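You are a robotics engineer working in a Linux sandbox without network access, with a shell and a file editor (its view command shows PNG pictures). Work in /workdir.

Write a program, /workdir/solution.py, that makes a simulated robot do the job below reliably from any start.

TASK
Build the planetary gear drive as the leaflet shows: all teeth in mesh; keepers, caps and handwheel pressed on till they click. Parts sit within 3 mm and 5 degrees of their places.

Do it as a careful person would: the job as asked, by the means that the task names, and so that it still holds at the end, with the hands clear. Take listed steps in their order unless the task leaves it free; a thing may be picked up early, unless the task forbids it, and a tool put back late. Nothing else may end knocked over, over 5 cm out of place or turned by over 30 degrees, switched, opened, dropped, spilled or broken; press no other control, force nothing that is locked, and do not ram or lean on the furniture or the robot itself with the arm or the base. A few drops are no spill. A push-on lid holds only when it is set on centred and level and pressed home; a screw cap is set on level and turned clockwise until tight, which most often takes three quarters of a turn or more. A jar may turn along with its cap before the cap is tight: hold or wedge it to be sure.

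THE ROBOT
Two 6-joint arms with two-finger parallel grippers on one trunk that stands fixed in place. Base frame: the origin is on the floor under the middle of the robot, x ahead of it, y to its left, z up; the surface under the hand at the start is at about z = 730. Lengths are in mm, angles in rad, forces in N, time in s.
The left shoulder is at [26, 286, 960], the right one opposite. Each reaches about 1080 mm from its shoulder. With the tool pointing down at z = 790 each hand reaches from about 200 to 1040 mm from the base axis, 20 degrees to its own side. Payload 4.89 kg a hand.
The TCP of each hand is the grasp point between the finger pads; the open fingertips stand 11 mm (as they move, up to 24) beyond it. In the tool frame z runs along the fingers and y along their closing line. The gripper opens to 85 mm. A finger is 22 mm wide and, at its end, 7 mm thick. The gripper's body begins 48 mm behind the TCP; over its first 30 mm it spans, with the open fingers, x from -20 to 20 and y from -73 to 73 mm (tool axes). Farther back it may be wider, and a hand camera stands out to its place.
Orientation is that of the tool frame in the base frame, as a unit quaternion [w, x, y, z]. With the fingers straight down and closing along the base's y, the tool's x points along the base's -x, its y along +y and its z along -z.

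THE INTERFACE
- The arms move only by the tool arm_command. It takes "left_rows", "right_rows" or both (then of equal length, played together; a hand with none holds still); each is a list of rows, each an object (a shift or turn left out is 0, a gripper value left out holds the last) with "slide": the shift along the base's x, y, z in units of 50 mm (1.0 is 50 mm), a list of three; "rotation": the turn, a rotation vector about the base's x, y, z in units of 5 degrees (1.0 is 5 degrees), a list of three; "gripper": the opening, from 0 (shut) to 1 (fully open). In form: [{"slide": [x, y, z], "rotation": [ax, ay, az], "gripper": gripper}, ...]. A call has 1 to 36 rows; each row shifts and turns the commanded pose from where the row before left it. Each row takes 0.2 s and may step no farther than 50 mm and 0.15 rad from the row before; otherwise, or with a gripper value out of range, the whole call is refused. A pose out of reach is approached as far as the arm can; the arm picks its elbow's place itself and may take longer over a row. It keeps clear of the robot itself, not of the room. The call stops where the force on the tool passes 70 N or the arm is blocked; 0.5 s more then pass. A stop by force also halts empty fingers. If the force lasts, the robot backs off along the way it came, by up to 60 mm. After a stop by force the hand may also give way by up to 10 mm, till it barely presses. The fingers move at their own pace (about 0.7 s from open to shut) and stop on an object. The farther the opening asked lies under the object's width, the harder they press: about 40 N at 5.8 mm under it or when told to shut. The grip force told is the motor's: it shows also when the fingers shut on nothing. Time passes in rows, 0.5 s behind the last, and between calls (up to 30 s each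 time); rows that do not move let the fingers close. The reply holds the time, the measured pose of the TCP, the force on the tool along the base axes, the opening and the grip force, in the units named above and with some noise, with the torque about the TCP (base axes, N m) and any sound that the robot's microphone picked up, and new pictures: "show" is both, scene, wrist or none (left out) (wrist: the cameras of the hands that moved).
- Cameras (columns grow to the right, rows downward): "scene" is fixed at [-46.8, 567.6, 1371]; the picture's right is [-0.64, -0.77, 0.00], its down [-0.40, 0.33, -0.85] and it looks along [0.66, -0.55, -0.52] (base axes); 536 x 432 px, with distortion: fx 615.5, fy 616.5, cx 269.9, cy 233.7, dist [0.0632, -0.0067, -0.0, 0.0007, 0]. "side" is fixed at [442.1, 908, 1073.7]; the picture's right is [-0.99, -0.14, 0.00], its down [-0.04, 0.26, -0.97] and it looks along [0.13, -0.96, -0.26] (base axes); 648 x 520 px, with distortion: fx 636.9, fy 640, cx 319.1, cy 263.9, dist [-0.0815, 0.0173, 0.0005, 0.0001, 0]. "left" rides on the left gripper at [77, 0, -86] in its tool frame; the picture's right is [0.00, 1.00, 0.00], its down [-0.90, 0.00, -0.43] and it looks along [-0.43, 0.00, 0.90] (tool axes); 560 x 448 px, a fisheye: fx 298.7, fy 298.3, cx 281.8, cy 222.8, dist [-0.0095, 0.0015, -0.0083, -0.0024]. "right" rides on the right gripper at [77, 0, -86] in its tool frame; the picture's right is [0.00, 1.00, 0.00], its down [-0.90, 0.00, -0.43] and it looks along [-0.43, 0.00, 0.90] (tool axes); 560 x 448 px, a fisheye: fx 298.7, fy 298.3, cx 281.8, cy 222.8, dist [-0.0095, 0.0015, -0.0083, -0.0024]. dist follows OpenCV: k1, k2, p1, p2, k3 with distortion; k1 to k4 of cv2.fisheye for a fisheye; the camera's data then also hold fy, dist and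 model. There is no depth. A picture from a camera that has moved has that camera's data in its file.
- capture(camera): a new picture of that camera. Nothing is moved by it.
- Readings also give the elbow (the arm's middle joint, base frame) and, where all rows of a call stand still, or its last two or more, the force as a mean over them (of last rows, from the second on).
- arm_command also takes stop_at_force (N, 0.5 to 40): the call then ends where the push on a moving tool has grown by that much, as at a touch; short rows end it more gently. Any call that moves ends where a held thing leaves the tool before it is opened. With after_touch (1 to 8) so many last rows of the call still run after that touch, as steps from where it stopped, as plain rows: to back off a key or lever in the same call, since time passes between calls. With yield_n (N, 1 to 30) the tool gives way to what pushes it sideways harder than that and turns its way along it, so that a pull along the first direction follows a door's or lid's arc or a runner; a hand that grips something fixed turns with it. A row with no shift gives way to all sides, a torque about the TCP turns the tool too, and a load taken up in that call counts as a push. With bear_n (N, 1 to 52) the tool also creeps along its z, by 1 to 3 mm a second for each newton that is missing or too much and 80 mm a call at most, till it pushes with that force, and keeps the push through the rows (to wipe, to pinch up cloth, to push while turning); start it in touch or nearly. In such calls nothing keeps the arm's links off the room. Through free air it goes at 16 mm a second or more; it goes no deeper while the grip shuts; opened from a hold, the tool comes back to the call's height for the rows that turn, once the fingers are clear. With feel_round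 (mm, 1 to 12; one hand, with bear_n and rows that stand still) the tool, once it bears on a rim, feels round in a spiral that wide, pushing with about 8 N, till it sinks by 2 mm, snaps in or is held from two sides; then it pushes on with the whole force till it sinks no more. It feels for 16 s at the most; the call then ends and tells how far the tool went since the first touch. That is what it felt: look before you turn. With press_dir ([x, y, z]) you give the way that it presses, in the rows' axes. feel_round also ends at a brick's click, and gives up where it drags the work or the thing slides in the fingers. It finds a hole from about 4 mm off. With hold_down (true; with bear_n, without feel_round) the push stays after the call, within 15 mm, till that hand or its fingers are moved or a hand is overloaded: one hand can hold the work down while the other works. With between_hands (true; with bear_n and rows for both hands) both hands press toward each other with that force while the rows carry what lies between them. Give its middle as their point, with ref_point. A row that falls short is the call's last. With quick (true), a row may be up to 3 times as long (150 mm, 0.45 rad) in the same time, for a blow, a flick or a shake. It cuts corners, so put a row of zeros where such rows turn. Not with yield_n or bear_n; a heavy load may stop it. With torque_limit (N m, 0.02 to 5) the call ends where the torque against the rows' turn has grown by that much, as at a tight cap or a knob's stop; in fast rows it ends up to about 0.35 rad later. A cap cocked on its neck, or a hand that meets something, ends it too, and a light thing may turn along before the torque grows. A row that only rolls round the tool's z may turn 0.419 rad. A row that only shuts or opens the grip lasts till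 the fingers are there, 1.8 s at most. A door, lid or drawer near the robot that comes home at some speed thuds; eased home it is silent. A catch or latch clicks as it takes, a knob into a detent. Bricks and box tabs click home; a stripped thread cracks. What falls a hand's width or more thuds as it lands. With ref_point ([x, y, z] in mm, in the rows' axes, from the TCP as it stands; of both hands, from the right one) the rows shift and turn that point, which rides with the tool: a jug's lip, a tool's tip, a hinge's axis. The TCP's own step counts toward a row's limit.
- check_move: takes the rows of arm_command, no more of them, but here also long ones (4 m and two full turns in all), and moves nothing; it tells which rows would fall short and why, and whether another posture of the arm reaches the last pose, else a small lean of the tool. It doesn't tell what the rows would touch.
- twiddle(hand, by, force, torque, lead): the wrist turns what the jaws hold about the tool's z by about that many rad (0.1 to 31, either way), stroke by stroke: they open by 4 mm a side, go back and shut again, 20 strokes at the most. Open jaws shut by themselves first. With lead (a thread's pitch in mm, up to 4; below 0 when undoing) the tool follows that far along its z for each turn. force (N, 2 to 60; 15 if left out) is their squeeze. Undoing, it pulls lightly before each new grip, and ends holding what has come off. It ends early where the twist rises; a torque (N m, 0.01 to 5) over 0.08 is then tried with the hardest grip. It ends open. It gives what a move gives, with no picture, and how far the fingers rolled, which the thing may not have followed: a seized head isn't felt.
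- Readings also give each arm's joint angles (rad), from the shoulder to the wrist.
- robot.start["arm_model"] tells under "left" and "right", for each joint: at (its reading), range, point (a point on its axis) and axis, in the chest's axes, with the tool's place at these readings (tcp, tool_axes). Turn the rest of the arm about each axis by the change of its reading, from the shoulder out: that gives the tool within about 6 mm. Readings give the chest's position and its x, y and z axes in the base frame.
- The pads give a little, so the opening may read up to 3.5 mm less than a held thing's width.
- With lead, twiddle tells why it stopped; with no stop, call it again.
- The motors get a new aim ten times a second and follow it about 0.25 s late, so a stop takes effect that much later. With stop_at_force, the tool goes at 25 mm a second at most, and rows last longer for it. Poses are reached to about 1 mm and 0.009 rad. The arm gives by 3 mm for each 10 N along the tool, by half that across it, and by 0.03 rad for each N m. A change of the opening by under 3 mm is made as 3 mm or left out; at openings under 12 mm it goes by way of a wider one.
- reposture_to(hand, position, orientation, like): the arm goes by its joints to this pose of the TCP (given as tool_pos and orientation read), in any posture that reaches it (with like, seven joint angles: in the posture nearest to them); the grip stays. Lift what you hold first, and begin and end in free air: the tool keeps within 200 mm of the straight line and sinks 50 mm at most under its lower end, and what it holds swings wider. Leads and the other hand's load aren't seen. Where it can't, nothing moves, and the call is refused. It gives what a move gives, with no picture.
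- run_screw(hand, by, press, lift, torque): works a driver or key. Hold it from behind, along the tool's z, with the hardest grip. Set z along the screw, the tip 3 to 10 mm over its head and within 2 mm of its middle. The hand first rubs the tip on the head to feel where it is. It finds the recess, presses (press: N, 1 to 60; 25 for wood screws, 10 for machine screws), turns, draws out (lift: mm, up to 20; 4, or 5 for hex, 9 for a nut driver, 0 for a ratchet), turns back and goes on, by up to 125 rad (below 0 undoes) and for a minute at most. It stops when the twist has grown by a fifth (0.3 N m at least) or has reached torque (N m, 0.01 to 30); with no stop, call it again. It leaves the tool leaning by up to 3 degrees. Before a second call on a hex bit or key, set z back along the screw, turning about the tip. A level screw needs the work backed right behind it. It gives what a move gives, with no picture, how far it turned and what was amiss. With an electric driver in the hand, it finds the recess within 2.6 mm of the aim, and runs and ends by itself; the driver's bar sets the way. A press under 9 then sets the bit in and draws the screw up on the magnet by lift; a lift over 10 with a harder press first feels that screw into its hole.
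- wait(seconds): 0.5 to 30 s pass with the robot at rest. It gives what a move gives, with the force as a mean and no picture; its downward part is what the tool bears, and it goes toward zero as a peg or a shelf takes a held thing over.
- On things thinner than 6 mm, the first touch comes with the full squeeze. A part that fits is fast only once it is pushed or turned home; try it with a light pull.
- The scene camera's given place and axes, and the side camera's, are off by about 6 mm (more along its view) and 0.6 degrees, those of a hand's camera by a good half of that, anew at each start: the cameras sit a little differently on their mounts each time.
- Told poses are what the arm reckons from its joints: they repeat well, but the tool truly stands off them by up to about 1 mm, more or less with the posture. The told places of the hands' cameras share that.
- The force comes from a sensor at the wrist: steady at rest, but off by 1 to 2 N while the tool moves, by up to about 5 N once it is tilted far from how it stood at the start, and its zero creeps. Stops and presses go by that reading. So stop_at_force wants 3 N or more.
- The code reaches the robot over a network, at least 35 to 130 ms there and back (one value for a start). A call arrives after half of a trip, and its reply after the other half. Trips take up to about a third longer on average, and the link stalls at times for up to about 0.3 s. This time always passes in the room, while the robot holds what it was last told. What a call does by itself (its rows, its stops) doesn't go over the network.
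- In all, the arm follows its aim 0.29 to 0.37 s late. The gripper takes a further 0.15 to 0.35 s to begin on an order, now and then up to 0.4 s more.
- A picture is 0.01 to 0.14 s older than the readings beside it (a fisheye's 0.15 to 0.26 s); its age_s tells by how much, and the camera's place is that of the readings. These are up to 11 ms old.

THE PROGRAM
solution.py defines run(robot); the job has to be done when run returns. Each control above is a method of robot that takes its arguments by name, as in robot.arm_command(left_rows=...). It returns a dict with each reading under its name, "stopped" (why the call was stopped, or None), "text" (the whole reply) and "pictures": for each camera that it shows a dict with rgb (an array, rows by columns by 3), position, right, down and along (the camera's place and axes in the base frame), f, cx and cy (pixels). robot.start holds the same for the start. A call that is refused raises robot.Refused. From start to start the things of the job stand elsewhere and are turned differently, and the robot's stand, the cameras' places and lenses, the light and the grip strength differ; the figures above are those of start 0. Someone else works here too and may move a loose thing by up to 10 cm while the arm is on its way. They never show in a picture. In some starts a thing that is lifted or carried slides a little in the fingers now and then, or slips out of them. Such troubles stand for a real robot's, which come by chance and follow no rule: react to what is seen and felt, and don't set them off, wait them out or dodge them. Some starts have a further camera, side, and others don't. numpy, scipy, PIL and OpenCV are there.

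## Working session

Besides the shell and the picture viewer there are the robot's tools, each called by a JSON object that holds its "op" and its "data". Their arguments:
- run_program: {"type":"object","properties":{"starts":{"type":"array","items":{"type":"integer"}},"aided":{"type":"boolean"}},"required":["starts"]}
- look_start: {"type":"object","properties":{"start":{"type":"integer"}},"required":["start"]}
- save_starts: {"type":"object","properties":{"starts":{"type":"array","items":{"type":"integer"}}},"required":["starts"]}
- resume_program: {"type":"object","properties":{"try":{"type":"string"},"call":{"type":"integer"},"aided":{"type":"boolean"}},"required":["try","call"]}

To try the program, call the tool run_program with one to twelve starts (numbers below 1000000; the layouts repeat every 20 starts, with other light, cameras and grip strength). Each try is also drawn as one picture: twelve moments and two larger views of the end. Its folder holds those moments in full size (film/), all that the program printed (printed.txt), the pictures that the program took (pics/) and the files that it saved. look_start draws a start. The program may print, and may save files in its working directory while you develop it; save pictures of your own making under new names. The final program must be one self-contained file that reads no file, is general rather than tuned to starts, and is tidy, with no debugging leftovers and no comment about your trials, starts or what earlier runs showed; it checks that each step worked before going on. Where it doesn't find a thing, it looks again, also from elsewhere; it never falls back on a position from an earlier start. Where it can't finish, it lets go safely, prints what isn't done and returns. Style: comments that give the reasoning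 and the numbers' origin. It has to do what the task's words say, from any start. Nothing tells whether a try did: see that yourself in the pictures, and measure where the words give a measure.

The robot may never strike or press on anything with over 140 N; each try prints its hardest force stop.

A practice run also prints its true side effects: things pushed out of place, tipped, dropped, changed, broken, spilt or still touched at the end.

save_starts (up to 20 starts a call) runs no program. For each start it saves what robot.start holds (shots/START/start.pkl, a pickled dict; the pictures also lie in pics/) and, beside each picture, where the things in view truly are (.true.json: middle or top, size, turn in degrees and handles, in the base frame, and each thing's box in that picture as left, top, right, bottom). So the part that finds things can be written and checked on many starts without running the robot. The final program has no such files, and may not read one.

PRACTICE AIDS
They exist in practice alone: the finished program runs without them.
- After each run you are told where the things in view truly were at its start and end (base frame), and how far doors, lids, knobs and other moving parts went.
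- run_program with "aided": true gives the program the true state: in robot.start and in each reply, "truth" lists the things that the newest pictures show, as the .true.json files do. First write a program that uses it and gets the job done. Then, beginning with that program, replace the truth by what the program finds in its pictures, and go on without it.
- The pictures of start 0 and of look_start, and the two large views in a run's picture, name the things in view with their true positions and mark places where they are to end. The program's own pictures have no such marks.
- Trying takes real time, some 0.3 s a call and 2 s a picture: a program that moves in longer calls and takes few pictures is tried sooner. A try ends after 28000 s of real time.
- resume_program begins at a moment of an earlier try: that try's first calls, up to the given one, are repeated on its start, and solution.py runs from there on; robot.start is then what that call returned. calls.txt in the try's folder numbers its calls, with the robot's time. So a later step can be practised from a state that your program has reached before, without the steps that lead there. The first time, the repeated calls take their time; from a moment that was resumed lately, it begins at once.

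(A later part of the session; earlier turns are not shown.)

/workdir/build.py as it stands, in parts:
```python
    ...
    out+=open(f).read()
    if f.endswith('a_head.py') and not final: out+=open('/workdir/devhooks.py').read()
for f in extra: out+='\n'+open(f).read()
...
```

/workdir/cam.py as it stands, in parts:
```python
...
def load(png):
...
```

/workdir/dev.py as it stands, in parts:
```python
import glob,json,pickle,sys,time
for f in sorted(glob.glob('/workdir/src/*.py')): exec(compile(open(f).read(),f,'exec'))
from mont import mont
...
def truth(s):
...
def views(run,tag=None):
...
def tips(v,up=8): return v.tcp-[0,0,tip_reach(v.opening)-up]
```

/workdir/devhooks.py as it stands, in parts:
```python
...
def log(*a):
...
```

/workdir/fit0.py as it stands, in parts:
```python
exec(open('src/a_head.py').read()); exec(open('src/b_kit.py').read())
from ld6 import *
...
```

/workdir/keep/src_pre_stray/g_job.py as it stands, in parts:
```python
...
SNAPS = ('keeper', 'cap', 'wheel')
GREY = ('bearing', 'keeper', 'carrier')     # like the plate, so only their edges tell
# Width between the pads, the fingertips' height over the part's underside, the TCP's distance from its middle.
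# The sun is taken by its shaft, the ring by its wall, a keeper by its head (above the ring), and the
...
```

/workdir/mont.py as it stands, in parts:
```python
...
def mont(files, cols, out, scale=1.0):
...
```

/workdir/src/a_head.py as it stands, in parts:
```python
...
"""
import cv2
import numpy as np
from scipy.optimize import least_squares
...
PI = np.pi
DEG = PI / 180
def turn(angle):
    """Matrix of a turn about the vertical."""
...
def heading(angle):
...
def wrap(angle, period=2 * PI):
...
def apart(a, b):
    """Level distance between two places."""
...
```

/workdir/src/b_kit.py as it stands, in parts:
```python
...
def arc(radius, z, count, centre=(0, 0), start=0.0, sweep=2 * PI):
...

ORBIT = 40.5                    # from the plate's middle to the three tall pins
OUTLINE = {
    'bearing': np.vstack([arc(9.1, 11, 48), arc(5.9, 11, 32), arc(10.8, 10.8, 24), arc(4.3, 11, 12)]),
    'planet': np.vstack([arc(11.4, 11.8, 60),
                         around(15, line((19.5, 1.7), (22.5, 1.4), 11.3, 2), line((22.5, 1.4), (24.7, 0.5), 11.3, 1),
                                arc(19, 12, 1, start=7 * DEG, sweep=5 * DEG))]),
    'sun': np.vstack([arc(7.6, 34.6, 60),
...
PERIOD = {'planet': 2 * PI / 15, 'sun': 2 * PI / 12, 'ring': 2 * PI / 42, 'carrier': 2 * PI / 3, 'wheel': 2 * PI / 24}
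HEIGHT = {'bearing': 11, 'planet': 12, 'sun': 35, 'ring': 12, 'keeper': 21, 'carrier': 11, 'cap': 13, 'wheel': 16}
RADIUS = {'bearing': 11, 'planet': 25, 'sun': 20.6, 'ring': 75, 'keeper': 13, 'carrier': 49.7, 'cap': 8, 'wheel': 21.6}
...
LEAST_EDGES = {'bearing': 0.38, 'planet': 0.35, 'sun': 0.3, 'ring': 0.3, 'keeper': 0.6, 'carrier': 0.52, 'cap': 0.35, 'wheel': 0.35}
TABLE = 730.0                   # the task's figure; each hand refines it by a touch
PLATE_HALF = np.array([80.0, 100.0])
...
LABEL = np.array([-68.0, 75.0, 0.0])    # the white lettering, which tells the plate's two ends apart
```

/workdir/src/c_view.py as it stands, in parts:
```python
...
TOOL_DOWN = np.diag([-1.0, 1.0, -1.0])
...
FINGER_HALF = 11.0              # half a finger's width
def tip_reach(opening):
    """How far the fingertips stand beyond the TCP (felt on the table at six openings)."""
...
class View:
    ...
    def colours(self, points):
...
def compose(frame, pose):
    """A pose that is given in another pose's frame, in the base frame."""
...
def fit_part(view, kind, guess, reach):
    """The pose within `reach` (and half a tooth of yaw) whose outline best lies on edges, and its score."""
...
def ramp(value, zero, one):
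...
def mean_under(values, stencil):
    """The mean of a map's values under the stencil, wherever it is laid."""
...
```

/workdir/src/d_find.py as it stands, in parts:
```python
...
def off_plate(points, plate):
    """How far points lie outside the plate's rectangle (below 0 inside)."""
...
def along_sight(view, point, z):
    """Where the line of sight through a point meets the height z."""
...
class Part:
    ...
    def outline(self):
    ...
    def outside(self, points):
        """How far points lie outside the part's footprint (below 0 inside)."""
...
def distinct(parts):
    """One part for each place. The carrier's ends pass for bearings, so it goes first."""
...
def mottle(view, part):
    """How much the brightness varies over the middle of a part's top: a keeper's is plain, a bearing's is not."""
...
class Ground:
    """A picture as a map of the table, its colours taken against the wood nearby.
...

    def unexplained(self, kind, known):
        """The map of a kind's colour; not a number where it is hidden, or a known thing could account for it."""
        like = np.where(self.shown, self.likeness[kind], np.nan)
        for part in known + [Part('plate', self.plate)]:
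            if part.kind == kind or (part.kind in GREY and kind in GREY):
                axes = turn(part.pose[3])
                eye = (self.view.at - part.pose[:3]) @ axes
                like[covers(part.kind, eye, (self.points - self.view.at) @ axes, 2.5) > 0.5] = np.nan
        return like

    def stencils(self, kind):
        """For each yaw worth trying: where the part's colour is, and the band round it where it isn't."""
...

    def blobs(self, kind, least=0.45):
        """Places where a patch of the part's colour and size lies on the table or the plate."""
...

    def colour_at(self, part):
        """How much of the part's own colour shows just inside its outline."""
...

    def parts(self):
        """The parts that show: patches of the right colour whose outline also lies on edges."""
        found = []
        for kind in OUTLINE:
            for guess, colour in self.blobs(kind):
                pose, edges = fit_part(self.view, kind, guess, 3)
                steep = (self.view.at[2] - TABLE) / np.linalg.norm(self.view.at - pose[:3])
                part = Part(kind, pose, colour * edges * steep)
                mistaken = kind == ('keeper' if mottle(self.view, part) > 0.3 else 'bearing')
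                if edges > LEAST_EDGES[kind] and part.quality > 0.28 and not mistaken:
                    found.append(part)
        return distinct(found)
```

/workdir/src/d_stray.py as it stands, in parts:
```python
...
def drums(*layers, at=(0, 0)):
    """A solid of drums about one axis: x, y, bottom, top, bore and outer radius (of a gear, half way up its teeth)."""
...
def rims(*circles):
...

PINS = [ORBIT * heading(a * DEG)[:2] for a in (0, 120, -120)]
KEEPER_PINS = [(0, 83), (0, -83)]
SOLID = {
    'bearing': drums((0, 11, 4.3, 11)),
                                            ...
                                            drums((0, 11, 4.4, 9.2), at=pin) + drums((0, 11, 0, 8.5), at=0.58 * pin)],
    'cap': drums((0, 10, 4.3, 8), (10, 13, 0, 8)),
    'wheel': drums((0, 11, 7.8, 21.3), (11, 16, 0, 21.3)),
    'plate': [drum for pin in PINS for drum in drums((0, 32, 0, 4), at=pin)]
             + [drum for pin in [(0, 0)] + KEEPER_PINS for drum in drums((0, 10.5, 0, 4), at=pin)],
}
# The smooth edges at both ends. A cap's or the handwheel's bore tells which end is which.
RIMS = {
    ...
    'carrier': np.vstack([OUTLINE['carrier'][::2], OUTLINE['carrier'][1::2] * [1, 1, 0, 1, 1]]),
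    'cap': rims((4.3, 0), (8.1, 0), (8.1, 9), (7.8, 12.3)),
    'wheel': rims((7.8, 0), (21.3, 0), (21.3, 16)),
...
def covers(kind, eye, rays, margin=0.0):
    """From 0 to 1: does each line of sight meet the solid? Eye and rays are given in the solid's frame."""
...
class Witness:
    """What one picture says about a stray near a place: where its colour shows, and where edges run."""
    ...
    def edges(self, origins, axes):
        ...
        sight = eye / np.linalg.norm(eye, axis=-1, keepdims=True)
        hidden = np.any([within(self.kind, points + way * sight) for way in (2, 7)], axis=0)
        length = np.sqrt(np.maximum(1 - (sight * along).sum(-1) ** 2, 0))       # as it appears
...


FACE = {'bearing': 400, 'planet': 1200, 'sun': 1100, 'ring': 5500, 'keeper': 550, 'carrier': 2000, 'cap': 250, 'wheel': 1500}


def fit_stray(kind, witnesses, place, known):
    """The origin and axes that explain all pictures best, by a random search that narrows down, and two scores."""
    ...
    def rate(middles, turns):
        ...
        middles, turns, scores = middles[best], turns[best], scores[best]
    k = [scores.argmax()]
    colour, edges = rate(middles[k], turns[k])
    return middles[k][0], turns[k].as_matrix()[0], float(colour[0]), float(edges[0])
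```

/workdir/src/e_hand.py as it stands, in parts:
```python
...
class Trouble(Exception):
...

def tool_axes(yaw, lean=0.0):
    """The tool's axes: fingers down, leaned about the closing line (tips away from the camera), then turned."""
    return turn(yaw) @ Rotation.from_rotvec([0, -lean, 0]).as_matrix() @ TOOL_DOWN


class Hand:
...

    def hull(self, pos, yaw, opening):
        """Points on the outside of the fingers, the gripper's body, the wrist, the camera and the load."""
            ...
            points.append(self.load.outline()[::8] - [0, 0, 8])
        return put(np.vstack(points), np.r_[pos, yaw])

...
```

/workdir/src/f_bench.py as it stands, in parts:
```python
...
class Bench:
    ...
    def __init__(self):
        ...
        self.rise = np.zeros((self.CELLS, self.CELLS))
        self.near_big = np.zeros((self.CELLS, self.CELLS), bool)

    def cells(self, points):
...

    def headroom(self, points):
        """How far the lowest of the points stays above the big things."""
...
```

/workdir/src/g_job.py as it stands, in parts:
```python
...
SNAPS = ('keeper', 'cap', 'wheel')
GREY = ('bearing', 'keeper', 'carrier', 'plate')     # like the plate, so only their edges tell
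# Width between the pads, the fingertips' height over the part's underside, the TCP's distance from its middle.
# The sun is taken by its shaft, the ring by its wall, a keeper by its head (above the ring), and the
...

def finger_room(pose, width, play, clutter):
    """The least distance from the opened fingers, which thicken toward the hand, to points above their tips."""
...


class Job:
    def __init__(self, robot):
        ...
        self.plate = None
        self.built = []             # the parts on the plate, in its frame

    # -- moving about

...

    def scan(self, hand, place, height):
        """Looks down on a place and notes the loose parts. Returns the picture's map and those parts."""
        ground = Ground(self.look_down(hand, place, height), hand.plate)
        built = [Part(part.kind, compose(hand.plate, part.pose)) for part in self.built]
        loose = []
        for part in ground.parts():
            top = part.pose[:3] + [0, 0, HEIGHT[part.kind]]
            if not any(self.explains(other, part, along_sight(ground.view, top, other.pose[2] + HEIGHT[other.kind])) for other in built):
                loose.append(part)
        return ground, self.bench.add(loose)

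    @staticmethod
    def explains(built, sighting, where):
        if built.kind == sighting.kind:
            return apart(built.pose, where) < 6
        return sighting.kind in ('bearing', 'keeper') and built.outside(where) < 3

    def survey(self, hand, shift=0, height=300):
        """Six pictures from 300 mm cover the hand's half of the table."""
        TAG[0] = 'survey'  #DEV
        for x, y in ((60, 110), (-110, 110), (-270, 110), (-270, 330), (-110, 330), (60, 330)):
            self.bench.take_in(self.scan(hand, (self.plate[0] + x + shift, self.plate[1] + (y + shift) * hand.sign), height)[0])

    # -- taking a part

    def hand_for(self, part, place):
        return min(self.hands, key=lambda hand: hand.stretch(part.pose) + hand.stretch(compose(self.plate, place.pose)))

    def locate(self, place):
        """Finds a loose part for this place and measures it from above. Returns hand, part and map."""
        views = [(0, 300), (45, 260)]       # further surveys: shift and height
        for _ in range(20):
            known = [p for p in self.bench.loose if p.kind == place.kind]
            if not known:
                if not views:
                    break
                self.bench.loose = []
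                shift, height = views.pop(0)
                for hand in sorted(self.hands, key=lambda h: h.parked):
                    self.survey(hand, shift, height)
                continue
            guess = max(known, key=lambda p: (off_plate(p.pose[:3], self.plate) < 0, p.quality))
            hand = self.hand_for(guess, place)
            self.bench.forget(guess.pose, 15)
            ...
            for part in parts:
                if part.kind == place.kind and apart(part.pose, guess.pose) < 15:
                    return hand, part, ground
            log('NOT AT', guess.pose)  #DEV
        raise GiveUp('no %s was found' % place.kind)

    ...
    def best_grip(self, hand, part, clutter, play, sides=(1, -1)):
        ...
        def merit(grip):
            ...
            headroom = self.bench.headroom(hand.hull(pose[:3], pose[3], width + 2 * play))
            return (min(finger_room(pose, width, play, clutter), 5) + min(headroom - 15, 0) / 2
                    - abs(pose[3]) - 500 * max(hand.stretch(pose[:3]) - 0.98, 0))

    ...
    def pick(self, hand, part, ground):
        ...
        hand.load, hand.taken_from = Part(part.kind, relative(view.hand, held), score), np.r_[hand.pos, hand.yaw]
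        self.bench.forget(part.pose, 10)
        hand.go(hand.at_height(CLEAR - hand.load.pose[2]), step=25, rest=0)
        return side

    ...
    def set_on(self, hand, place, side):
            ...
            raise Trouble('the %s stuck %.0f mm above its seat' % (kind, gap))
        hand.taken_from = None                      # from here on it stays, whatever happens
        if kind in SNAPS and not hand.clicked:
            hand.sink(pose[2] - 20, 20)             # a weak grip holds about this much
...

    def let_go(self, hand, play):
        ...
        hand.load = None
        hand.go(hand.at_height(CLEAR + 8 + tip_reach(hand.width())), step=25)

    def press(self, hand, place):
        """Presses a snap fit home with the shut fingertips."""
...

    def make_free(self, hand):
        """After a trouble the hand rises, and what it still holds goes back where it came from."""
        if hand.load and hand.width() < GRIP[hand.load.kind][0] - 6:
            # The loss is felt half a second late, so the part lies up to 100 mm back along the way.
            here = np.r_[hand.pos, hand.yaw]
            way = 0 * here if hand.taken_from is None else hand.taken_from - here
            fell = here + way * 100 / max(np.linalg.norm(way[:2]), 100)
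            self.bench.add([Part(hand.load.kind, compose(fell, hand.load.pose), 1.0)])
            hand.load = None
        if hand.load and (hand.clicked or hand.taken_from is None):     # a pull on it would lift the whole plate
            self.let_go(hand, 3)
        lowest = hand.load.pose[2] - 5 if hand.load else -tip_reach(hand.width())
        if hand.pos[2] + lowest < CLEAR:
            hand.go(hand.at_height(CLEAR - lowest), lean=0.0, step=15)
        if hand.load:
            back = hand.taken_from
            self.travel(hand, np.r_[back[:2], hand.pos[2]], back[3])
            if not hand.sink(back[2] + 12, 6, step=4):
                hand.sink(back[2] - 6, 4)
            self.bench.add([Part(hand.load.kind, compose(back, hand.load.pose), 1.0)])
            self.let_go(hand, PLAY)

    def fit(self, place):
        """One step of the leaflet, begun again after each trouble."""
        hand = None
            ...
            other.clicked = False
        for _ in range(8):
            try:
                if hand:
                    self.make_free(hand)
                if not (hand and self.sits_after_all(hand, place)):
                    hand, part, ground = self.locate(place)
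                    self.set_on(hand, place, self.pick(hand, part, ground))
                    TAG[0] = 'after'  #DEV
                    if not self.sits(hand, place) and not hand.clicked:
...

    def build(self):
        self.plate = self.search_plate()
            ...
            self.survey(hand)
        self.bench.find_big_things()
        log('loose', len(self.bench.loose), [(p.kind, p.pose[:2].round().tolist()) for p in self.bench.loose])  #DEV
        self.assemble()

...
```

View /workdir/v/a.png

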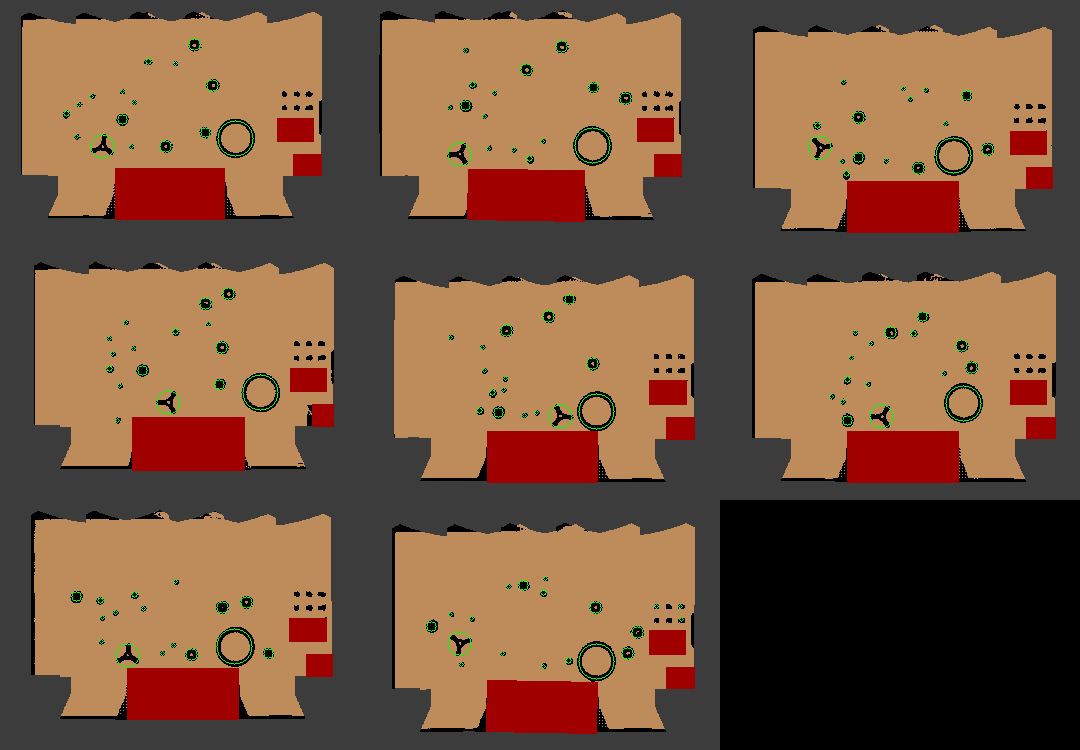

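```bash
cd /workdir && python3 - <<'E'
from dev import *
import gzip,glob
for f in sorted(glob.glob('runs/01[1-4]_*/state0.gz')):
    hs,b,built,n=pickle.load(gzip.open(f))
    if len(b['loose'])!=16: print(f,len(b['loose']),[(k,p[:2].round(),round(q,2)) for k,p,q in b['loose'] if p[1]>420],'min real q',min(q for k,p,q in b['loose'] if p[1]<420).__round__(2))
ys=[(c[0],c[1]) for s in range(20) for k,c,y in truth(s)]
print(np.min(ys,0),np.max(ys,0))
V=views('014_start26','survey')
ims=[v.rgb[:,:,::-1].copy() for v in V[3:6]]
ims.append(cv2.imread('shots/6/pics/000_scene.png'))
mont(ims,2,'v/a.png')
E
```

```text
runs/012_start6/state0.gz 17 [('bearing', array([546., 563.]), np.float64(0.29))] min real q 0.51
runs/013_start17/state0.gz 17 [('bearing', array([597., 566.]), np.float64(0.3))] min real q 0.57
runs/014_start26/state0.gz 19 [('bearing', array([546., 562.]), np.float64(0.3)), ('bearing', array([598., 565.]), np.float64(0.29)), ('bearing', array([544., 465.]), np.float64(0.29))] min real q 0.47
runs/014_start28/state0.gz 17 [('bearing', array([645., 566.]), np.float64(0.29))] min real q 0.44
runs/014_start35/state0.gz 17 [('bearing', array([496., 512.]), np.float64(0.28))] min real q 0.45
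[ 294. -498.] [923. 392.]
```

View /workdir/v/a.png

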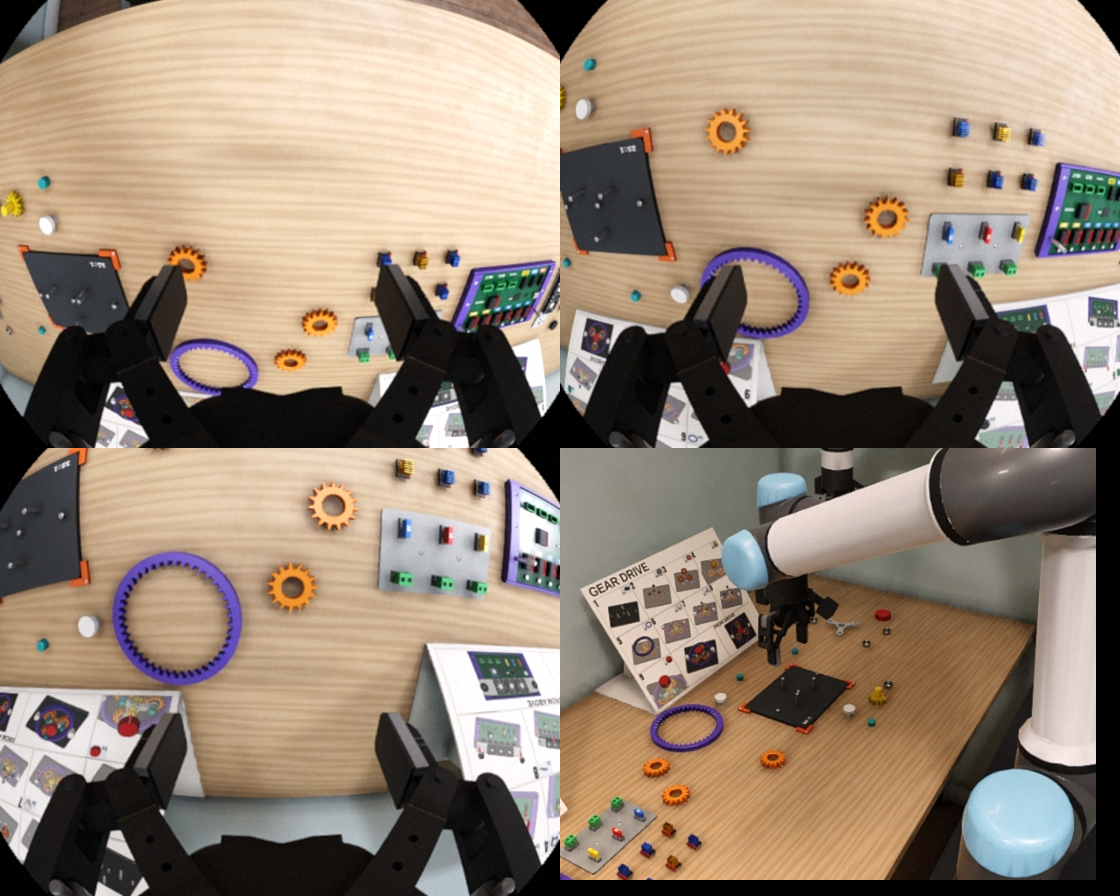

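```bash
cd /workdir && cat > t_q.py <<'E'
from dev import *
import glob
Q={}
for r in sorted(glob.glob('runs/014_*'))[:8]:
    r=r.split('/')[1]; T=truth(int(r.split('start')[1]))
    for v in views(r,'over'):
        P=Ground(v,v.info['plate']).parts()
        if not P: continue
        p=min(P,key=lambda p:apart(p.pose,v.at)); Q.setdefault(p.kind,[]).append(p.quality)
for k,q in Q.items(): print(k,len(q),np.sort(q)[:5])
v=views('014_start26','over')[0]
v=views('020_start23','round')[2]; g=Ground(v,v.info['plate'],1.2)
cv2.imwrite('v/a.png',np.hstack([v.colours(g.points)[...,::-1]]+[np.dstack([255*g.likeness[k]*g.shown]*3) for k in ('planet','wheel','sun')]).astype(np.uint8))
E
python3 t_q.py
```

```text
bearing 41 [0.62 0.67 0.8  0.83 0.83]
planet 24 [0.37 0.37 0.43 0.44 0.45]
sun 9 [0.4  0.46 0.49 0.5  0.52]
ring 8 [0.43 0.46 0.5  0.52 0.56]
keeper 17 [0.69 0.75 0.76 0.77 0.77]
carrier 8 [0.69 0.7  0.71 0.71 0.71]
cap 24 [0.59 0.61 0.61 0.61 0.61]
wheel 8 [0.34 0.48 0.49 0.51 0.56]
```

View /workdir/v/a.png

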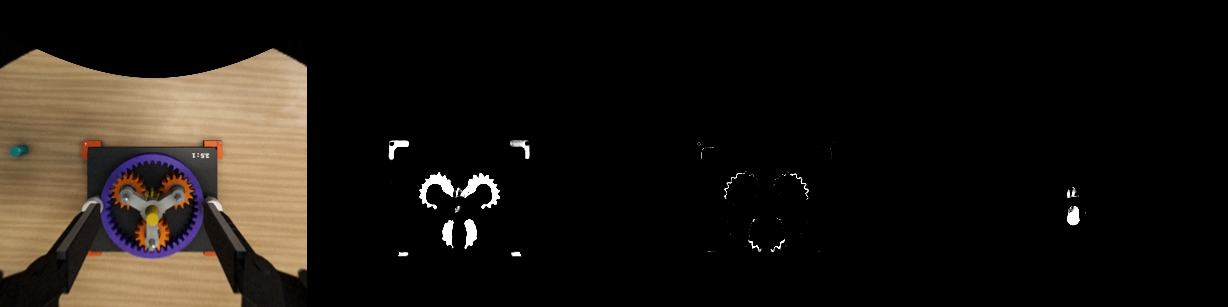

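```bash
cd /workdir && python3 - <<'E'
def sub(p,*pairs):
    p='/workdir/src/'+p; s=open(p).read()
    for a,b in pairs:
        assert s.count(a)==1,(p,a,s.count(a))
        s=s.replace(a,b)
    open(p,'w').write(s)
def between(p,a,b):
    s=open('/workdir/src/'+p).read(); return s[s.index(a):s.index(b)]

sub('b_kit.py',
("ORBIT = 40.5                    # from the plate's middle to the three tall pins\n",
"""ORBIT = 40.5                    # from the plate's middle to the three tall pins
PINS = [ORBIT * heading(a * DEG)[:2] for a in (0, 120, -120)]
KEEPER_PINS = [(0, 83), (0, -83)]
"""),
("TABLE = 730.0 ", """GREY = ('bearing', 'keeper', 'carrier')     # like the plate
TABLE = 730.0 """))
sub('g_job.py',(between('g_job.py',"GREY = (","# Width between"),""))

sub('d_find.py',
(between('d_find.py',"    def unexplained(","    def stencils("),
'''    def unexplained(self, kind, known):
        """The map of a kind's colour; not a number where it is hidden, or where a known thing accounts for it."""
        like = np.where(self.shown, self.likeness[kind], np.nan)
        for part in known + [Part('pins', self.plate), Part('brackets', self.plate)]:
            if part.kind in SAME_COLOUR.get(kind, [kind]):
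                axes = turn(part.pose[3])
                eye = (self.view.at - part.pose[:3]) @ axes
                like[covers(part.kind, eye, (self.points - self.view.at) @ axes, 2.5) > 0.5] = np.nan
        return like

'''),
(between('d_find.py',"    def blobs(","    def colour_at("),
'''    def blobs(self, kind, like, least):
        """Places where a map of the part's colour has a patch of its size, on the table or the plate."""
        shown = np.isfinite(like).astype(np.float32)
        like = np.nan_to_num(like)
        floor = np.where(self.shown, np.maximum(self.wood, self.on_plate), 0.5).astype(np.float32)
        score, yaws = np.zeros(like.shape), np.zeros(like.shape)
        for yaw, face, band in self.stencils(kind):
            seen = np.maximum(mean_under(shown, face), 0.6)
            # Prints on the leaflet have no wood round them.
            match = (mean_under(like, face) / seen - mean_under(like, band)) * ramp(mean_under(floor, band), 0.2, 0.45)
            yaws[match > score] = yaw
            score = np.maximum(score, match)
        found = []
        while score.max() > least and len(found) < 12:
            k = np.unravel_index(score.argmax(), score.shape)
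            top = along_sight(self.view, self.points[k], TABLE + (12 if kind == 'sun' else HEIGHT[kind]))
            found.append((np.array([top[0], top[1], TABLE, yaws[k]]), float(score[k])))
            score[np.linalg.norm(self.points - self.points[k], axis=-1) < 1.5 * RADIUS[kind]] = 0
        return found

'''),
(between('d_find.py',"    def parts(self)","        return distinct(found)"),
'''    def parts(self):
        """The parts that stand on the table: patches of the right colour whose outline also lies on edges."""
        found = []
        for kind in OUTLINE:
            for guess, colour in self.blobs(kind, np.where(self.shown, self.likeness[kind], np.nan), 0.45):
                if off_plate(guess[:3], self.plate) < 5:
                    continue
                pose, edges = fit_part(self.view, kind, guess, 3)
                steep = (self.view.at[2] - TABLE) / np.linalg.norm(self.view.at - pose[:3])
                part = Part(kind, pose, colour * edges * steep)
                mistaken = kind == ('keeper' if mottle(self.view, part) > 0.3 else 'bearing')
                # Grey is the commonest colour among things that don't belong to the kit, so it has to do better.
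                if edges > LEAST_EDGES[kind] and part.quality > (0.36 if kind in GREY else 0.28) and not mistaken:
                    found.append(part)
'''))

sub('d_stray.py',
("""PINS = [ORBIT * heading(a * DEG)[:2] for a in (0, 120, -120)]
KEEPER_PINS = [(0, 83), (0, -83)]
""",""),
("""    'cap': drums((0, 10, 4.3, 8), (10, 13, 0, 8)),""","""    'cap': drums((0, 10, 4.3, 7.8), (10, 12.7, 0, 7.8)),"""),
("""rims((4.3, 0), (8.1, 0), (8.1, 9), (7.8, 12.3)),""","""rims((4.3, 0), (7.8, 0), (7.6, 12.7)),"""),
(between('d_stray.py',"    'plate': [","# The smooth edges"),
"""    # What else shows on the plate; the lettering counts with the pins.
    'pins': [(*pin, 0, 32, 0, 4) for pin in PINS] + [(*pin, 0, 10.5, 0, 4) for pin in [(0, 0)] + KEEPER_PINS]
    + [(LABEL[0], LABEL[1] + y, 0, 0.1, 0, 7) for y in (-12, 0, 12)],
    'brackets': [(a * x, b * y, -8, 2, 0, 11) for x, y in ((83, 103), (83, 84), (64, 103)) for a in (1, -1) for b in (1, -1)],
}
SAME_COLOUR = dict.fromkeys(GREY, GREY + ('pins',)) | {'planet': ('planet', 'sun', 'brackets')}
# About how many square mm of the part show in a picture.
FACE = {'bearing': 400, 'planet': 1200, 'sun': 1100, 'ring': 5500, 'keeper': 550, 'carrier': 2000, 'cap': 250, 'wheel': 1500}
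"""),
("""FACE = {'bearing': 400, 'planet': 1200, 'sun': 1100, 'ring': 5500, 'keeper': 550, 'carrier': 2000, 'cap': 250, 'wheel': 1500}


def fit_stray""","""class Stray:
    \"\"\"A part in any pose: its middle, at half height on its axis, and its axes.\"\"\"

    def __init__(self, kind, middle, axes):
        self.kind, self.middle, self.axes = kind, middle, axes
        if kind in TWO_SIDED and axes[2, 2] < 0:
            self.axes = axes * [1, -1, -1]

    def put(self, points):
        return (np.asarray(points, float) - [0, 0, HEIGHT[self.kind] / 2]) @ self.axes.T + self.middle

    def as_part(self):
        \"\"\"The part standing on the table at the same place.\"\"\"
        return Part(self.kind, [*self.middle[:2], TABLE, np.arctan2(self.axes[1, 0], self.axes[0, 0])], 1.0)

    def stands(self, plate):
        \"\"\"Whether it is upright on the table, as nearly as the fit tells (2 mm, 10 degrees), and off the plate.\"\"\"
        return (self.axes[2, 2] > np.cos(18 * DEG) and self.middle[2] - HEIGHT[self.kind] / 2 < TABLE + 3
                and off_plate(self.as_part().outline(), plate).min() > -2)


def fit_stray"""),
("# About how many square","TWO_SIDED = ('bearing', 'planet', 'ring', 'carrier')    # the same either way up\n# About how many square"),
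("""    \"\"\"The origin and axes that explain all pictures best, by a random search that narrows down, and two scores.\"\"\"""",
 """    \"\"\"The pose that explains all pictures best, found by a random search that narrows down, and its score.\"\"\""""),
("for way in (2, 7)]","for way in (1.5, 5, 11)]"),
(between('d_stray.py',"    k = [scores.argmax()]","float(edges[0])")+"float(edges[0])",
"""    k = scores.argmax()
    log('stray', kind, middles[k], 'axis', turns[k].as_matrix()[:, 2], np.ravel(rate(middles[[k]], turns[[k]])))  #DEV
    return Stray(kind, middles[k], turns[k].as_matrix()), float(scores[k])"""))

sub('e_hand.py',
('''def tool_axes(yaw, lean=0.0):
    """The tool's axes: fingers down, leaned about the closing line (tips away from the camera), then turned."""
    return turn(yaw) @ Rotation.from_rotvec([0, -lean, 0]).as_matrix() @ TOOL_DOWN
''','''def hand_axes(yaw, lean=0.0):
    """The hand's frame (z up along the fingers), leaned about the closing line, tips away from the camera, and turned."""
    c, s = np.cos(lean), np.sin(lean)
    return turn(yaw) @ np.array([[c, 0, -s], [0, 1, 0], [s, 0, c]])


def tool_axes(yaw, lean=0.0):
    return hand_axes(yaw, lean) @ TOOL_DOWN
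'''),
("    def hull(self, pos, yaw, opening):",'''    def middle_yaw(self, pos):
        """The yaw at which the last joint is in the middle of its range of 350 degrees: the arm's own heading."""
        x, y = pos[0] - 60, pos[1] - 420 * self.sign
        return float(np.arctan2(y, x) - np.arcsin(127 / np.hypot(x, y)) * SHOULDER[self.side])

    def hull(self, pos, yaw, opening, lean=0.0):'''),
("return put(np.vstack(points), np.r_[pos, yaw])","return np.vstack(points) @ hand_axes(yaw, lean).T + pos"))
E
python3 - <<'E'
import pickle,numpy as np
d=pickle.load(open('/workdir/shots/0/start.pkl','rb'))
for s,g in (('left',1),('right',-1)):
    m=d['arm_model'][s]; t=m['tcp']; x,y=t[0]-60,t[1]-420*g
    print(s,m['at'],m['range'][6],np.arctan2(y,x),np.arcsin(127/np.hypot(x,y)),m['point'])
E
```

```text
left [0.24801, 0.10071, 0.0, 1.68267, 1.78442, 1.57062, 0.24853] [-3.05433, 3.05433] -0.4975092180519263 0.23610989406819866 [[60.0, 420.0, 0.0], [26.1, 286.2, 0.0], [26.1, 286.2, 0.0], [99.7, 402.7, 422.8], [471.1, 308.7, 340.1], [440.0, 185.5, 340.1], [537.0, 161.0, 240.2]]
right [-0.16441, 0.0103, 0.0, 1.89595, 1.9059, 1.57115, -0.16441] [-3.05433, 3.05433] 0.11076921579768544 0.26053261605690914 [[60.0, -420.0, 0.0], [82.6, -283.9, 0.0], [82.6, -283.9, 0.0], [65.4, -413.8, 425.0], [430.6, -474.4, 296.0], [451.4, -349.1, 296.0], [550.0, -365.5, 195.9]]
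```

```bash
cd /workdir && cat > ed.py <<'E'
def sub(p,*pairs):
    p='/workdir/src/'+p; s=open(p).read()
    for a,b in pairs:
        assert s.count(a)==1,(p,a,s.count(a))
        s=s.replace(a,b)
    open(p,'w').write(s)
def between(p,a,b):
    s=open('/workdir/src/'+p).read(); i=s.index(a); return s[i:s.index(b,i)]
E
python3 - <<'E'
from ed import *
sub('e_hand.py',("np.arctan2(y, x) - np.arcsin(127 / np.hypot(x, y)) * SHOULDER[self.side]","np.arctan2(y, x) + self.sign * np.arcsin(127 / np.hypot(x, y))"))
sub('f_bench.py',
("""    def headroom(self, points):""","""    def foreign(self, plate):
        \"\"\"The cells that hold neither wood, the plate nor a known part; those not seen count too.\"\"\"
        return (self.wood <= 0.6 * self.looks) | self.near_big

    def headroom(self, points):"""))
sub('f_bench.py',
(between('f_bench.py',"    def foreign(","    def headroom("),
'''    def find_foreign_things(self):
        """What is neither wood nor one of the parts stays where it is. Cells that weren't seen count as such."""
        bare = self.wood > 0.6 * self.looks
        for part in self.loose:
            bare |= part.outside(self.points) < 20
        self.foreign = ~bare | self.near_big

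    def room(self, plate):
        """For each cell, the distance to the nearest thing on the table."""
        free = ~self.foreign & (off_plate(self.points, plate) > 10)
        for part in self.loose:
            free &= np.linalg.norm((self.points - part.pose[:3])[..., :2], axis=-1) > RADIUS[part.kind]
        return cv2.distanceTransform(free.astype(np.uint8), cv2.DIST_L2, 5) * self.CELL

'''),
("""        self.near_big = np.zeros((self.CELLS, self.CELLS), bool)
""","""        self.near_big, self.foreign = np.zeros((2, self.CELLS, self.CELLS), bool)
        g = (np.arange(self.CELLS) - self.CELLS // 2) * self.CELL
        self.points = np.stack(np.broadcast_arrays(600 + g[:, None], g[None, :], TABLE), -1)
"""))

sub('g_job.py',
(between('g_job.py',"def finger_room(","class Job:"),
'''def finger_room(pos, axes, width, play, clutter):
    """The least distance from the opened fingers, which thicken toward the hand, to points above their tips."""
    x, y, z = ((clutter - pos) @ axes).T
    up = z + tip_reach(width)
    beyond = np.maximum(width / 2 - np.abs(y), np.abs(y) - (width / 2 + play + 7 + 0.4 * np.maximum(up, 0)))
    beside = np.abs(x) - FINGER_HALF
    distance = np.hypot(np.maximum(beyond, 0), np.maximum(beside, 0)) + np.minimum(np.maximum(beyond, beside), 0)
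    return float(np.min(distance, where=up > -1, initial=50))


class StrayGrip:
    """A way to take a stray and to set it down nearer to upright.

    The closing line has to be level and across the part's axis; leaning the hand then tips the part. Near the
    table the hand can lean from 30 degrees toward its camera to 60 away: a quarter turn at a time.
    """
    LEANS = (-30 * DEG, 60 * DEG)

    def __init__(self, stray, point, width, yaw, lean, shallow, play):
        self.width, self.yaw, self.lean, self.play = width, yaw, lean, play
        self.axes = hand_axes(yaw, lean)
        # The fingertips reach 5 mm past the point, or less where something is beneath them.
        self.pos = point + (tip_reach(width) - 5) * self.axes[:, 2] + [0, 0, shallow]
        tilt = self.tilt(stray, yaw)
        falls_flat = (12 if stray.kind == 'keeper' else 32) * DEG       # a keeper topples beyond 28 degrees, the others 50
        quarters = max(np.ceil((tilt + lean - self.LEANS[1] - falls_flat) / (PI / 2)), 0)
        self.last_lean = float(np.clip(lean + tilt - quarters * PI / 2, *self.LEANS))
        left = abs(lean + tilt - quarters * PI / 2 - self.last_lean)
        self.cost = 1.5 * quarters + 2 * left + 0.25 * shallow + 0.15 * (PLAY - play)

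    @staticmethod
    def tilt(stray, yaw):
        """How far the part's axis leans along the hand's heading, counted from -45 degrees."""
        angle = np.arctan2(stray.axes[:, 2] @ heading(yaw), stray.axes[2, 2])
        return (angle + PI / 4) % (PI if stray.kind in TWO_SIDED else 2 * PI) - PI / 4


def stray_grips(stray, middle_yaw):
    """All grips worth weighing, and the points of the stray itself that the fingers must miss."""
    kind, up = stray.kind, stray.axes[2, 2]
    width, _, offset = GRIP[kind]
    level, own = HEIGHT[kind] / 2, np.zeros((0, 3))
    # A part of two drums is held by the thin one only while that is on top.
    if kind == 'keeper':
        width, level, own = (15, 6.5, arc(12, 13, 36)[:, :3]) if up < -0.8 else (26, 17, own)
    if kind == 'sun':
        width, level, own = (15.5, 24, arc(17, 12, 36)[:, :3]) if up > 0.8 else (40, 6, own)
    found = []
    for way in np.arange(0, 2 * PI - 0.01, PERIOD['carrier'] if kind == 'carrier' else 6 * DEG):
        across = stray.axes @ heading(way)
        if abs(across[2]) > (0.5 if kind == 'carrier' else 0.3):
            continue
        point = stray.put(offset * heading(way) + [0, 0, level])
        for side in (1, -1) if offset > 1 else (1,):
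            swing = wrap(np.arctan2(across[1], across[0]) - side * PI / 2 - middle_yaw)
            yaw = middle_yaw + np.clip(swing, -165 * DEG, 165 * DEG)
            needed = np.clip(StrayGrip.LEANS[1] - StrayGrip.tilt(stray, yaw), StrayGrip.LEANS[0], 0)
            for lean, shallow, play in itertools.product({0.0, needed}, range(6), (PLAY, 2.5)):
                grip = StrayGrip(stray, point, width, yaw, lean, shallow, play)
                grip.cost += 6 * abs(across[2]) + 0.2 * abs(swing)
                if point[2] - 5 * np.cos(lean) + shallow + FINGER_HALF * np.sin(lean) > TABLE + 1.5:
                    found.append(grip)
    return found, stray.put(own)


'''),
("finger_room(pose, width, play, clutter), 5)","finger_room(pose[:3], turn(pose[3]), width, play, clutter), 5)"),
("""        self.built = []             # the parts on the plate, in its frame
""","""        self.built = []             # the parts on the plate, in its frame
        self.last_seen = None       # where the part of the present step was last known to be
"""),
(between('g_job.py',"    def scan(self","    # -- taking a part"),
'''    def scan(self, hand, place, height):
        """Looks down on a place and notes the loose parts. Returns the picture's map and those parts."""
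        ground = Ground(self.look_down(hand, place, height), hand.plate)
        return ground, self.bench.add(ground.parts())

    def lookouts(self, sign):
        """Six pictures from 300 mm over these places cover one half of the table."""
        return [self.plate[:2] + [x, y * sign] for x, y in ((60, 110), (-110, 110), (-270, 110), (-270, 330), (-110, 330), (60, 330))]

    def survey(self, hand):
        TAG[0] = 'survey'  #DEV
        for place in self.lookouts(hand.sign):
            self.bench.take_in(self.scan(hand, place, 300)[0])

    # -- strays

    def nearer_hand(self, place):
        """The hand that reaches a place better; the one that is out already has a small lead."""
        return min(self.hands, key=lambda hand: hand.stretch(np.r_[place[:2], TABLE]) + 0.08 * hand.parked)

    def known(self, hand, loose):
        return [Part(part.kind, compose(hand.plate, part.pose)) for part in self.built] + loose

    def examine(self, hand, kind, place, loose):
        """Four pictures from all round a place. Returns the stray there and the first picture's map, or None."""
        TAG[0] = 'round'  #DEV
        height = 165 + RADIUS[kind]
        grounds = [Ground(self.look_down(hand, place[:2] + height * np.array(shift), height), hand.plate, 1.3)
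                   for shift in ((-0.15, 0), (-0.15, 0.65), (-0.75, 0), (-0.15, -0.65))]
        known = self.known(hand, loose)
        stray, score = fit_stray(kind, [Witness(ground, kind, place, known) for ground in grounds], place, known)
        return (stray, grounds[0]) if score > 0.5 else None

    def search(self, kind, loose):
        """Looks for a part that is none of the known ones: where it was last, on the plate, then everywhere."""
        places = sorted(self.lookouts(1) + self.lookouts(-1), key=lambda place: apart(place, self.last_seen))
        places = [self.last_seen[:2] - [40, 0], self.plate[:2] - [50, 0]] + places + [place + [60, 70 * np.sign(place[1])] for place in places]
        examined = []
        for place in places:
            hand = self.nearer_hand(place + [60, 0])
            TAG[0] = 'search'  #DEV
            ground = self.scan(hand, place, 270)[0]
            blobs = ground.blobs(kind, ground.unexplained(kind, self.known(hand, loose)), 0.25)
            log('blobs', place, [(p[:2].round().tolist(), round(s, 2)) for p, s in blobs])  #DEV
            for guess, _ in blobs[:4]:
                if not self.bench.foreign[self.bench.cells(guess)] and all(apart(guess, other) > 10 for other in examined):
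                    examined.append(guess)
                    hand = self.nearer_hand(guess)
                    found = self.examine(hand, kind, guess, loose)
                    if found:
                        return hand, *found
        return None

    def recover(self, kind):
        """Finds the part of the present step again and sees to it that it stands upright on the table."""
        wanted = {other for other, _ in STEPS[len(self.built):]}
        loose = [part for part in self.bench.loose if part.kind in wanted]
        for _ in range(8):
            found = self.search(kind, loose)
            if not found:
                return
            hand, stray, ground = found
            self.bench.loose = list(loose)
            self.last_seen = stray.middle
            if stray.stands(hand.plate):
                self.bench.add([stray.as_part()])
                return
            self.move_stray(hand, stray, ground)

    def free_spot(self, hand, kind, grip, held):
        """The hand's pose for setting a stray down on its own side, with room for the part and the leaning hand.

        It leans toward the outside: that keeps the wrist's links level, and so off the table.
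        """
        yaw = -hand.sign * PI / 2
        axes = hand_axes(yaw, grip.last_lean)
        hull = hand.hull(np.array([0, 0, 12]) - axes @ held, yaw, grip.width + 2 * PLAY, grip.last_lean)
        room = self.bench.room(hand.plate)

        def merit(spot):
            return (min(room[self.bench.cells(spot)] - RADIUS[kind] - 15, room[self.bench.cells(spot + hull[hull[:, 2] < 55])].min(), 40)
                    + min(self.bench.headroom(spot + hull) - 15, 0) - 0.02 * apart(spot, grip.pos))

        spot = max((np.array([x, y * hand.sign, TABLE]) for x in range(360, 721, 20) for y in range(140, 421, 20)), key=merit)
        log('spot', spot, merit(spot))  #DEV
        return np.r_[spot - axes @ held, yaw]

    def move_stray(self, hand, stray, ground):
        """Takes a stray to a free spot of the table, and turns it toward upright on the way."""
        kind = stray.kind
        choices, own = stray_grips(stray, hand.middle_yaw(stray.middle))
        flat = np.stack(np.meshgrid(np.arange(-80, 81, 5), np.arange(-100, 101, 5), 0), -1).reshape(-1, 3)
        others = [part.outline() for part in self.bench.loose]
        clutter = np.vstack([own, self.drive(hand.plate), put(flat, hand.plate), *others])
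        clutter = clutter[np.linalg.norm(clutter - stray.middle, axis=1) < RADIUS[kind] + 50]

        def merit(grip):
            room = finger_room(grip.pos, grip.axes, grip.width, grip.play, clutter)
            headroom = self.bench.headroom(hand.hull(grip.pos, grip.yaw, grip.width + 2 * grip.play, grip.lean))
            wrist = grip.pos + 242 * (grip.axes[:, 2] - [0, 0, 1])
            return (min(room, 2) + min(room, 0) + min(headroom - 15, 0) / 2 - grip.cost
                    - 500 * max(hand.stretch(wrist) - 0.98, 0))

        if not choices:
            raise GiveUp('the %s lies so that the fingers cannot take it' % kind)
        grip = max(choices, key=merit)
        log('stray grip', grip.pos, np.degrees([grip.yaw, grip.lean, grip.last_lean]), grip.width, grip.play, 'cost', grip.cost, 'room', finger_room(grip.pos, grip.axes, grip.width, grip.play, clutter), merit(grip))  #DEV
        opening = grip.width + 2 * grip.play
        high = CLEAR + 55
        self.travel(hand, np.r_[grip.pos[:2], high], grip.yaw, opening)
        hand.go(hand.at_height(grip.pos[2] + RADIUS[kind] / 2 + 25), lean=grip.lean)
        if hand.sink(grip.pos[2], 6, step=3) and hand.pos[2] > grip.pos[2] + 2:
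            raise Trouble('a finger met something beside the %s' % kind)
        got = hand.grip(grip.width - 9)
        TAG[0] = 'straygrip'  #DEV
        hand.look()  #DEV
        if abs(got - grip.width) > 4:
            hand.grip(opening)
            raise Trouble('the fingers closed to %.0f mm on the %s' % (got, kind))
        held = (stray.middle - grip.pos) @ grip.axes
        pose = self.free_spot(hand, kind, grip, held)
        hand.load = Part(kind, [*(held - [0, 0, HEIGHT[kind] / 2]), 0])
        hand.taken_from = np.r_[pose[:2], TABLE - hand.load.pose[2], pose[3]]
        hand.go(hand.at_height(high), step=15, rest=0)
        hand.go(lean=0.0, rest=0)
        self.travel(hand, np.r_[pose[:2], high], pose[3])
        hand.go(lean=grip.last_lean)
        hand.sink(pose[2] + HEIGHT[kind] / 2 + min(RADIUS[kind], 25) + 5, 6, step=4)
        hand.sink(pose[2], 4)
        self.last_seen = hand.pos + hand_axes(hand.yaw, hand.lean) @ held
        log('set down', self.last_seen, hand.force())  #DEV
        self.let_go(hand, 4)
        hand.go(lean=0.0)

'''),
(between('g_job.py',"        views = [(0, 300)","            hand = self.hand_for(guess, place)"),
'''        for _ in range(8):
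            if not any(part.kind == place.kind for part in self.bench.loose):
                self.recover(place.kind)
            guess = max((part for part in self.bench.loose if part.kind == place.kind), key=lambda part: part.quality, default=None)
            if guess is None:
                break
            self.last_seen = guess.pose
'''),
("""        self.bench.forget(part.pose, 10)
        hand.go(hand.at_height(CLEAR - hand""","""        hand.go(hand.at_height(CLEAR - hand"""),
("""                if part.kind == place.kind and apart(part.pose, guess.pose) < 15:
""","""                if part.kind == place.kind and apart(part.pose, guess.pose) < 15:
                    self.bench.forget(part.pose, 10)
"""),
("""        hand.taken_from = None                      # from here on it stays, whatever happens
""","""        hand.taken_from, self.last_seen = None, goal        # from here on it stays, whatever happens
"""),
(between('g_job.py',"    def make_free(","    def fit(self"),
'''    def make_free(self, hand):
        """After a trouble the hand rises, and what it still holds goes back to the table."""
        if hand.load and hand.width() < hand.asked + 3:
            # The loss is felt half a second late, so the part lies up to 100 mm back along the way.
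            here = np.r_[hand.pos, hand.yaw]
            way = 0 * here if hand.taken_from is None else hand.taken_from - here
            self.last_seen = compose(here + way * 100 / max(np.linalg.norm(way[:2]), 100), hand.load.pose)
            hand.load = None
        if hand.load and (hand.clicked or hand.taken_from is None):     # a pull on it would lift the whole plate
            self.let_go(hand, 3)
        lowest = hand.load.pose[2] - 5 if hand.load else -tip_reach(hand.width())
        if hand.pos[2] + lowest < CLEAR:
            hand.go(hand.at_height(CLEAR - lowest), step=15)
        if abs(hand.lean) > 2 * DEG:
            hand.go(lean=0.0)
        if hand.load:
            back = hand.taken_from
            self.travel(hand, np.r_[back[:2], hand.pos[2]], back[3])
            if not hand.sink(back[2] + 12, 6, step=4):
                hand.sink(back[2] - 6, 4)
            self.last_seen = compose(back, hand.load.pose)
            self.let_go(hand, PLAY)

'''),
(between('g_job.py',"    def fit(self","    def build("),
'''    def attempt(self, place, again):
        """One step of the leaflet. After a trouble it first finds out what became of the part."""
        hand = min(self.hands, key=lambda hand: hand.parked)
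        if again:
            self.make_free(hand)
        if not (again and self.sits_after_all(hand, place)):
            if again:
                self.recover(place.kind)
            hand, part, ground = self.locate(place)
            self.set_on(hand, place, self.pick(hand, part, ground))
            TAG[0] = 'after'  #DEV
            if not self.sits(hand, place) and not hand.clicked:
                raise Trouble('the %s is not seen at its place' % place.kind)
        if place.kind in SNAPS and not hand.clicked:
            self.press(hand, place)

    def fit(self, place):
        self.last_seen = self.plate
        for hand in self.hands:
            hand.clicked = False
        for count in range(10):
            try:
                self.attempt(place, again=count > 0)
                self.built.append(place)
                return
            except Trouble as trouble:
                print('Step %d: %s.' % (len(self.built) + 1, str(trouble)[:150]))
                log('TROUBLE', trouble)  #DEV
                TAG[0] = 'trouble'  #DEV
                [h.look() for h in self.hands if not h.parked]  #DEV
        raise GiveUp('the %s could not be fitted' % place.kind)

'''),
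("""        self.bench.find_big_things()
""","""        self.bench.find_big_things()
        self.bench.find_foreign_things()
"""),
("""        hand.go(hand.at_height(CLEAR + 8 + tip_reach(hand.width())), step=25)

    def press""","""        hand.go(hand.at_height(CLEAR + 8 + tip_reach(hand.width())), step=25)

    def press"""))
sub('a_head.py',("import cv2\n","import itertools\n\nimport cv2\n"))
E
grep -n "def look_down" -A14 src/g_job.py | head -5
```

```text
133:    def look_down(self, hand, place, height):
134-        """A picture from above a place, or from as little nearer to the arm as reach and leaflet allow."""
135-        self.take_turn(hand)
136-        over = np.r_[place[:2], TABLE + height] - tool_axes(0) @ CAMERA_AT
137-        home = np.array([250, 420 * hand.sign, over[2]]) - over
```

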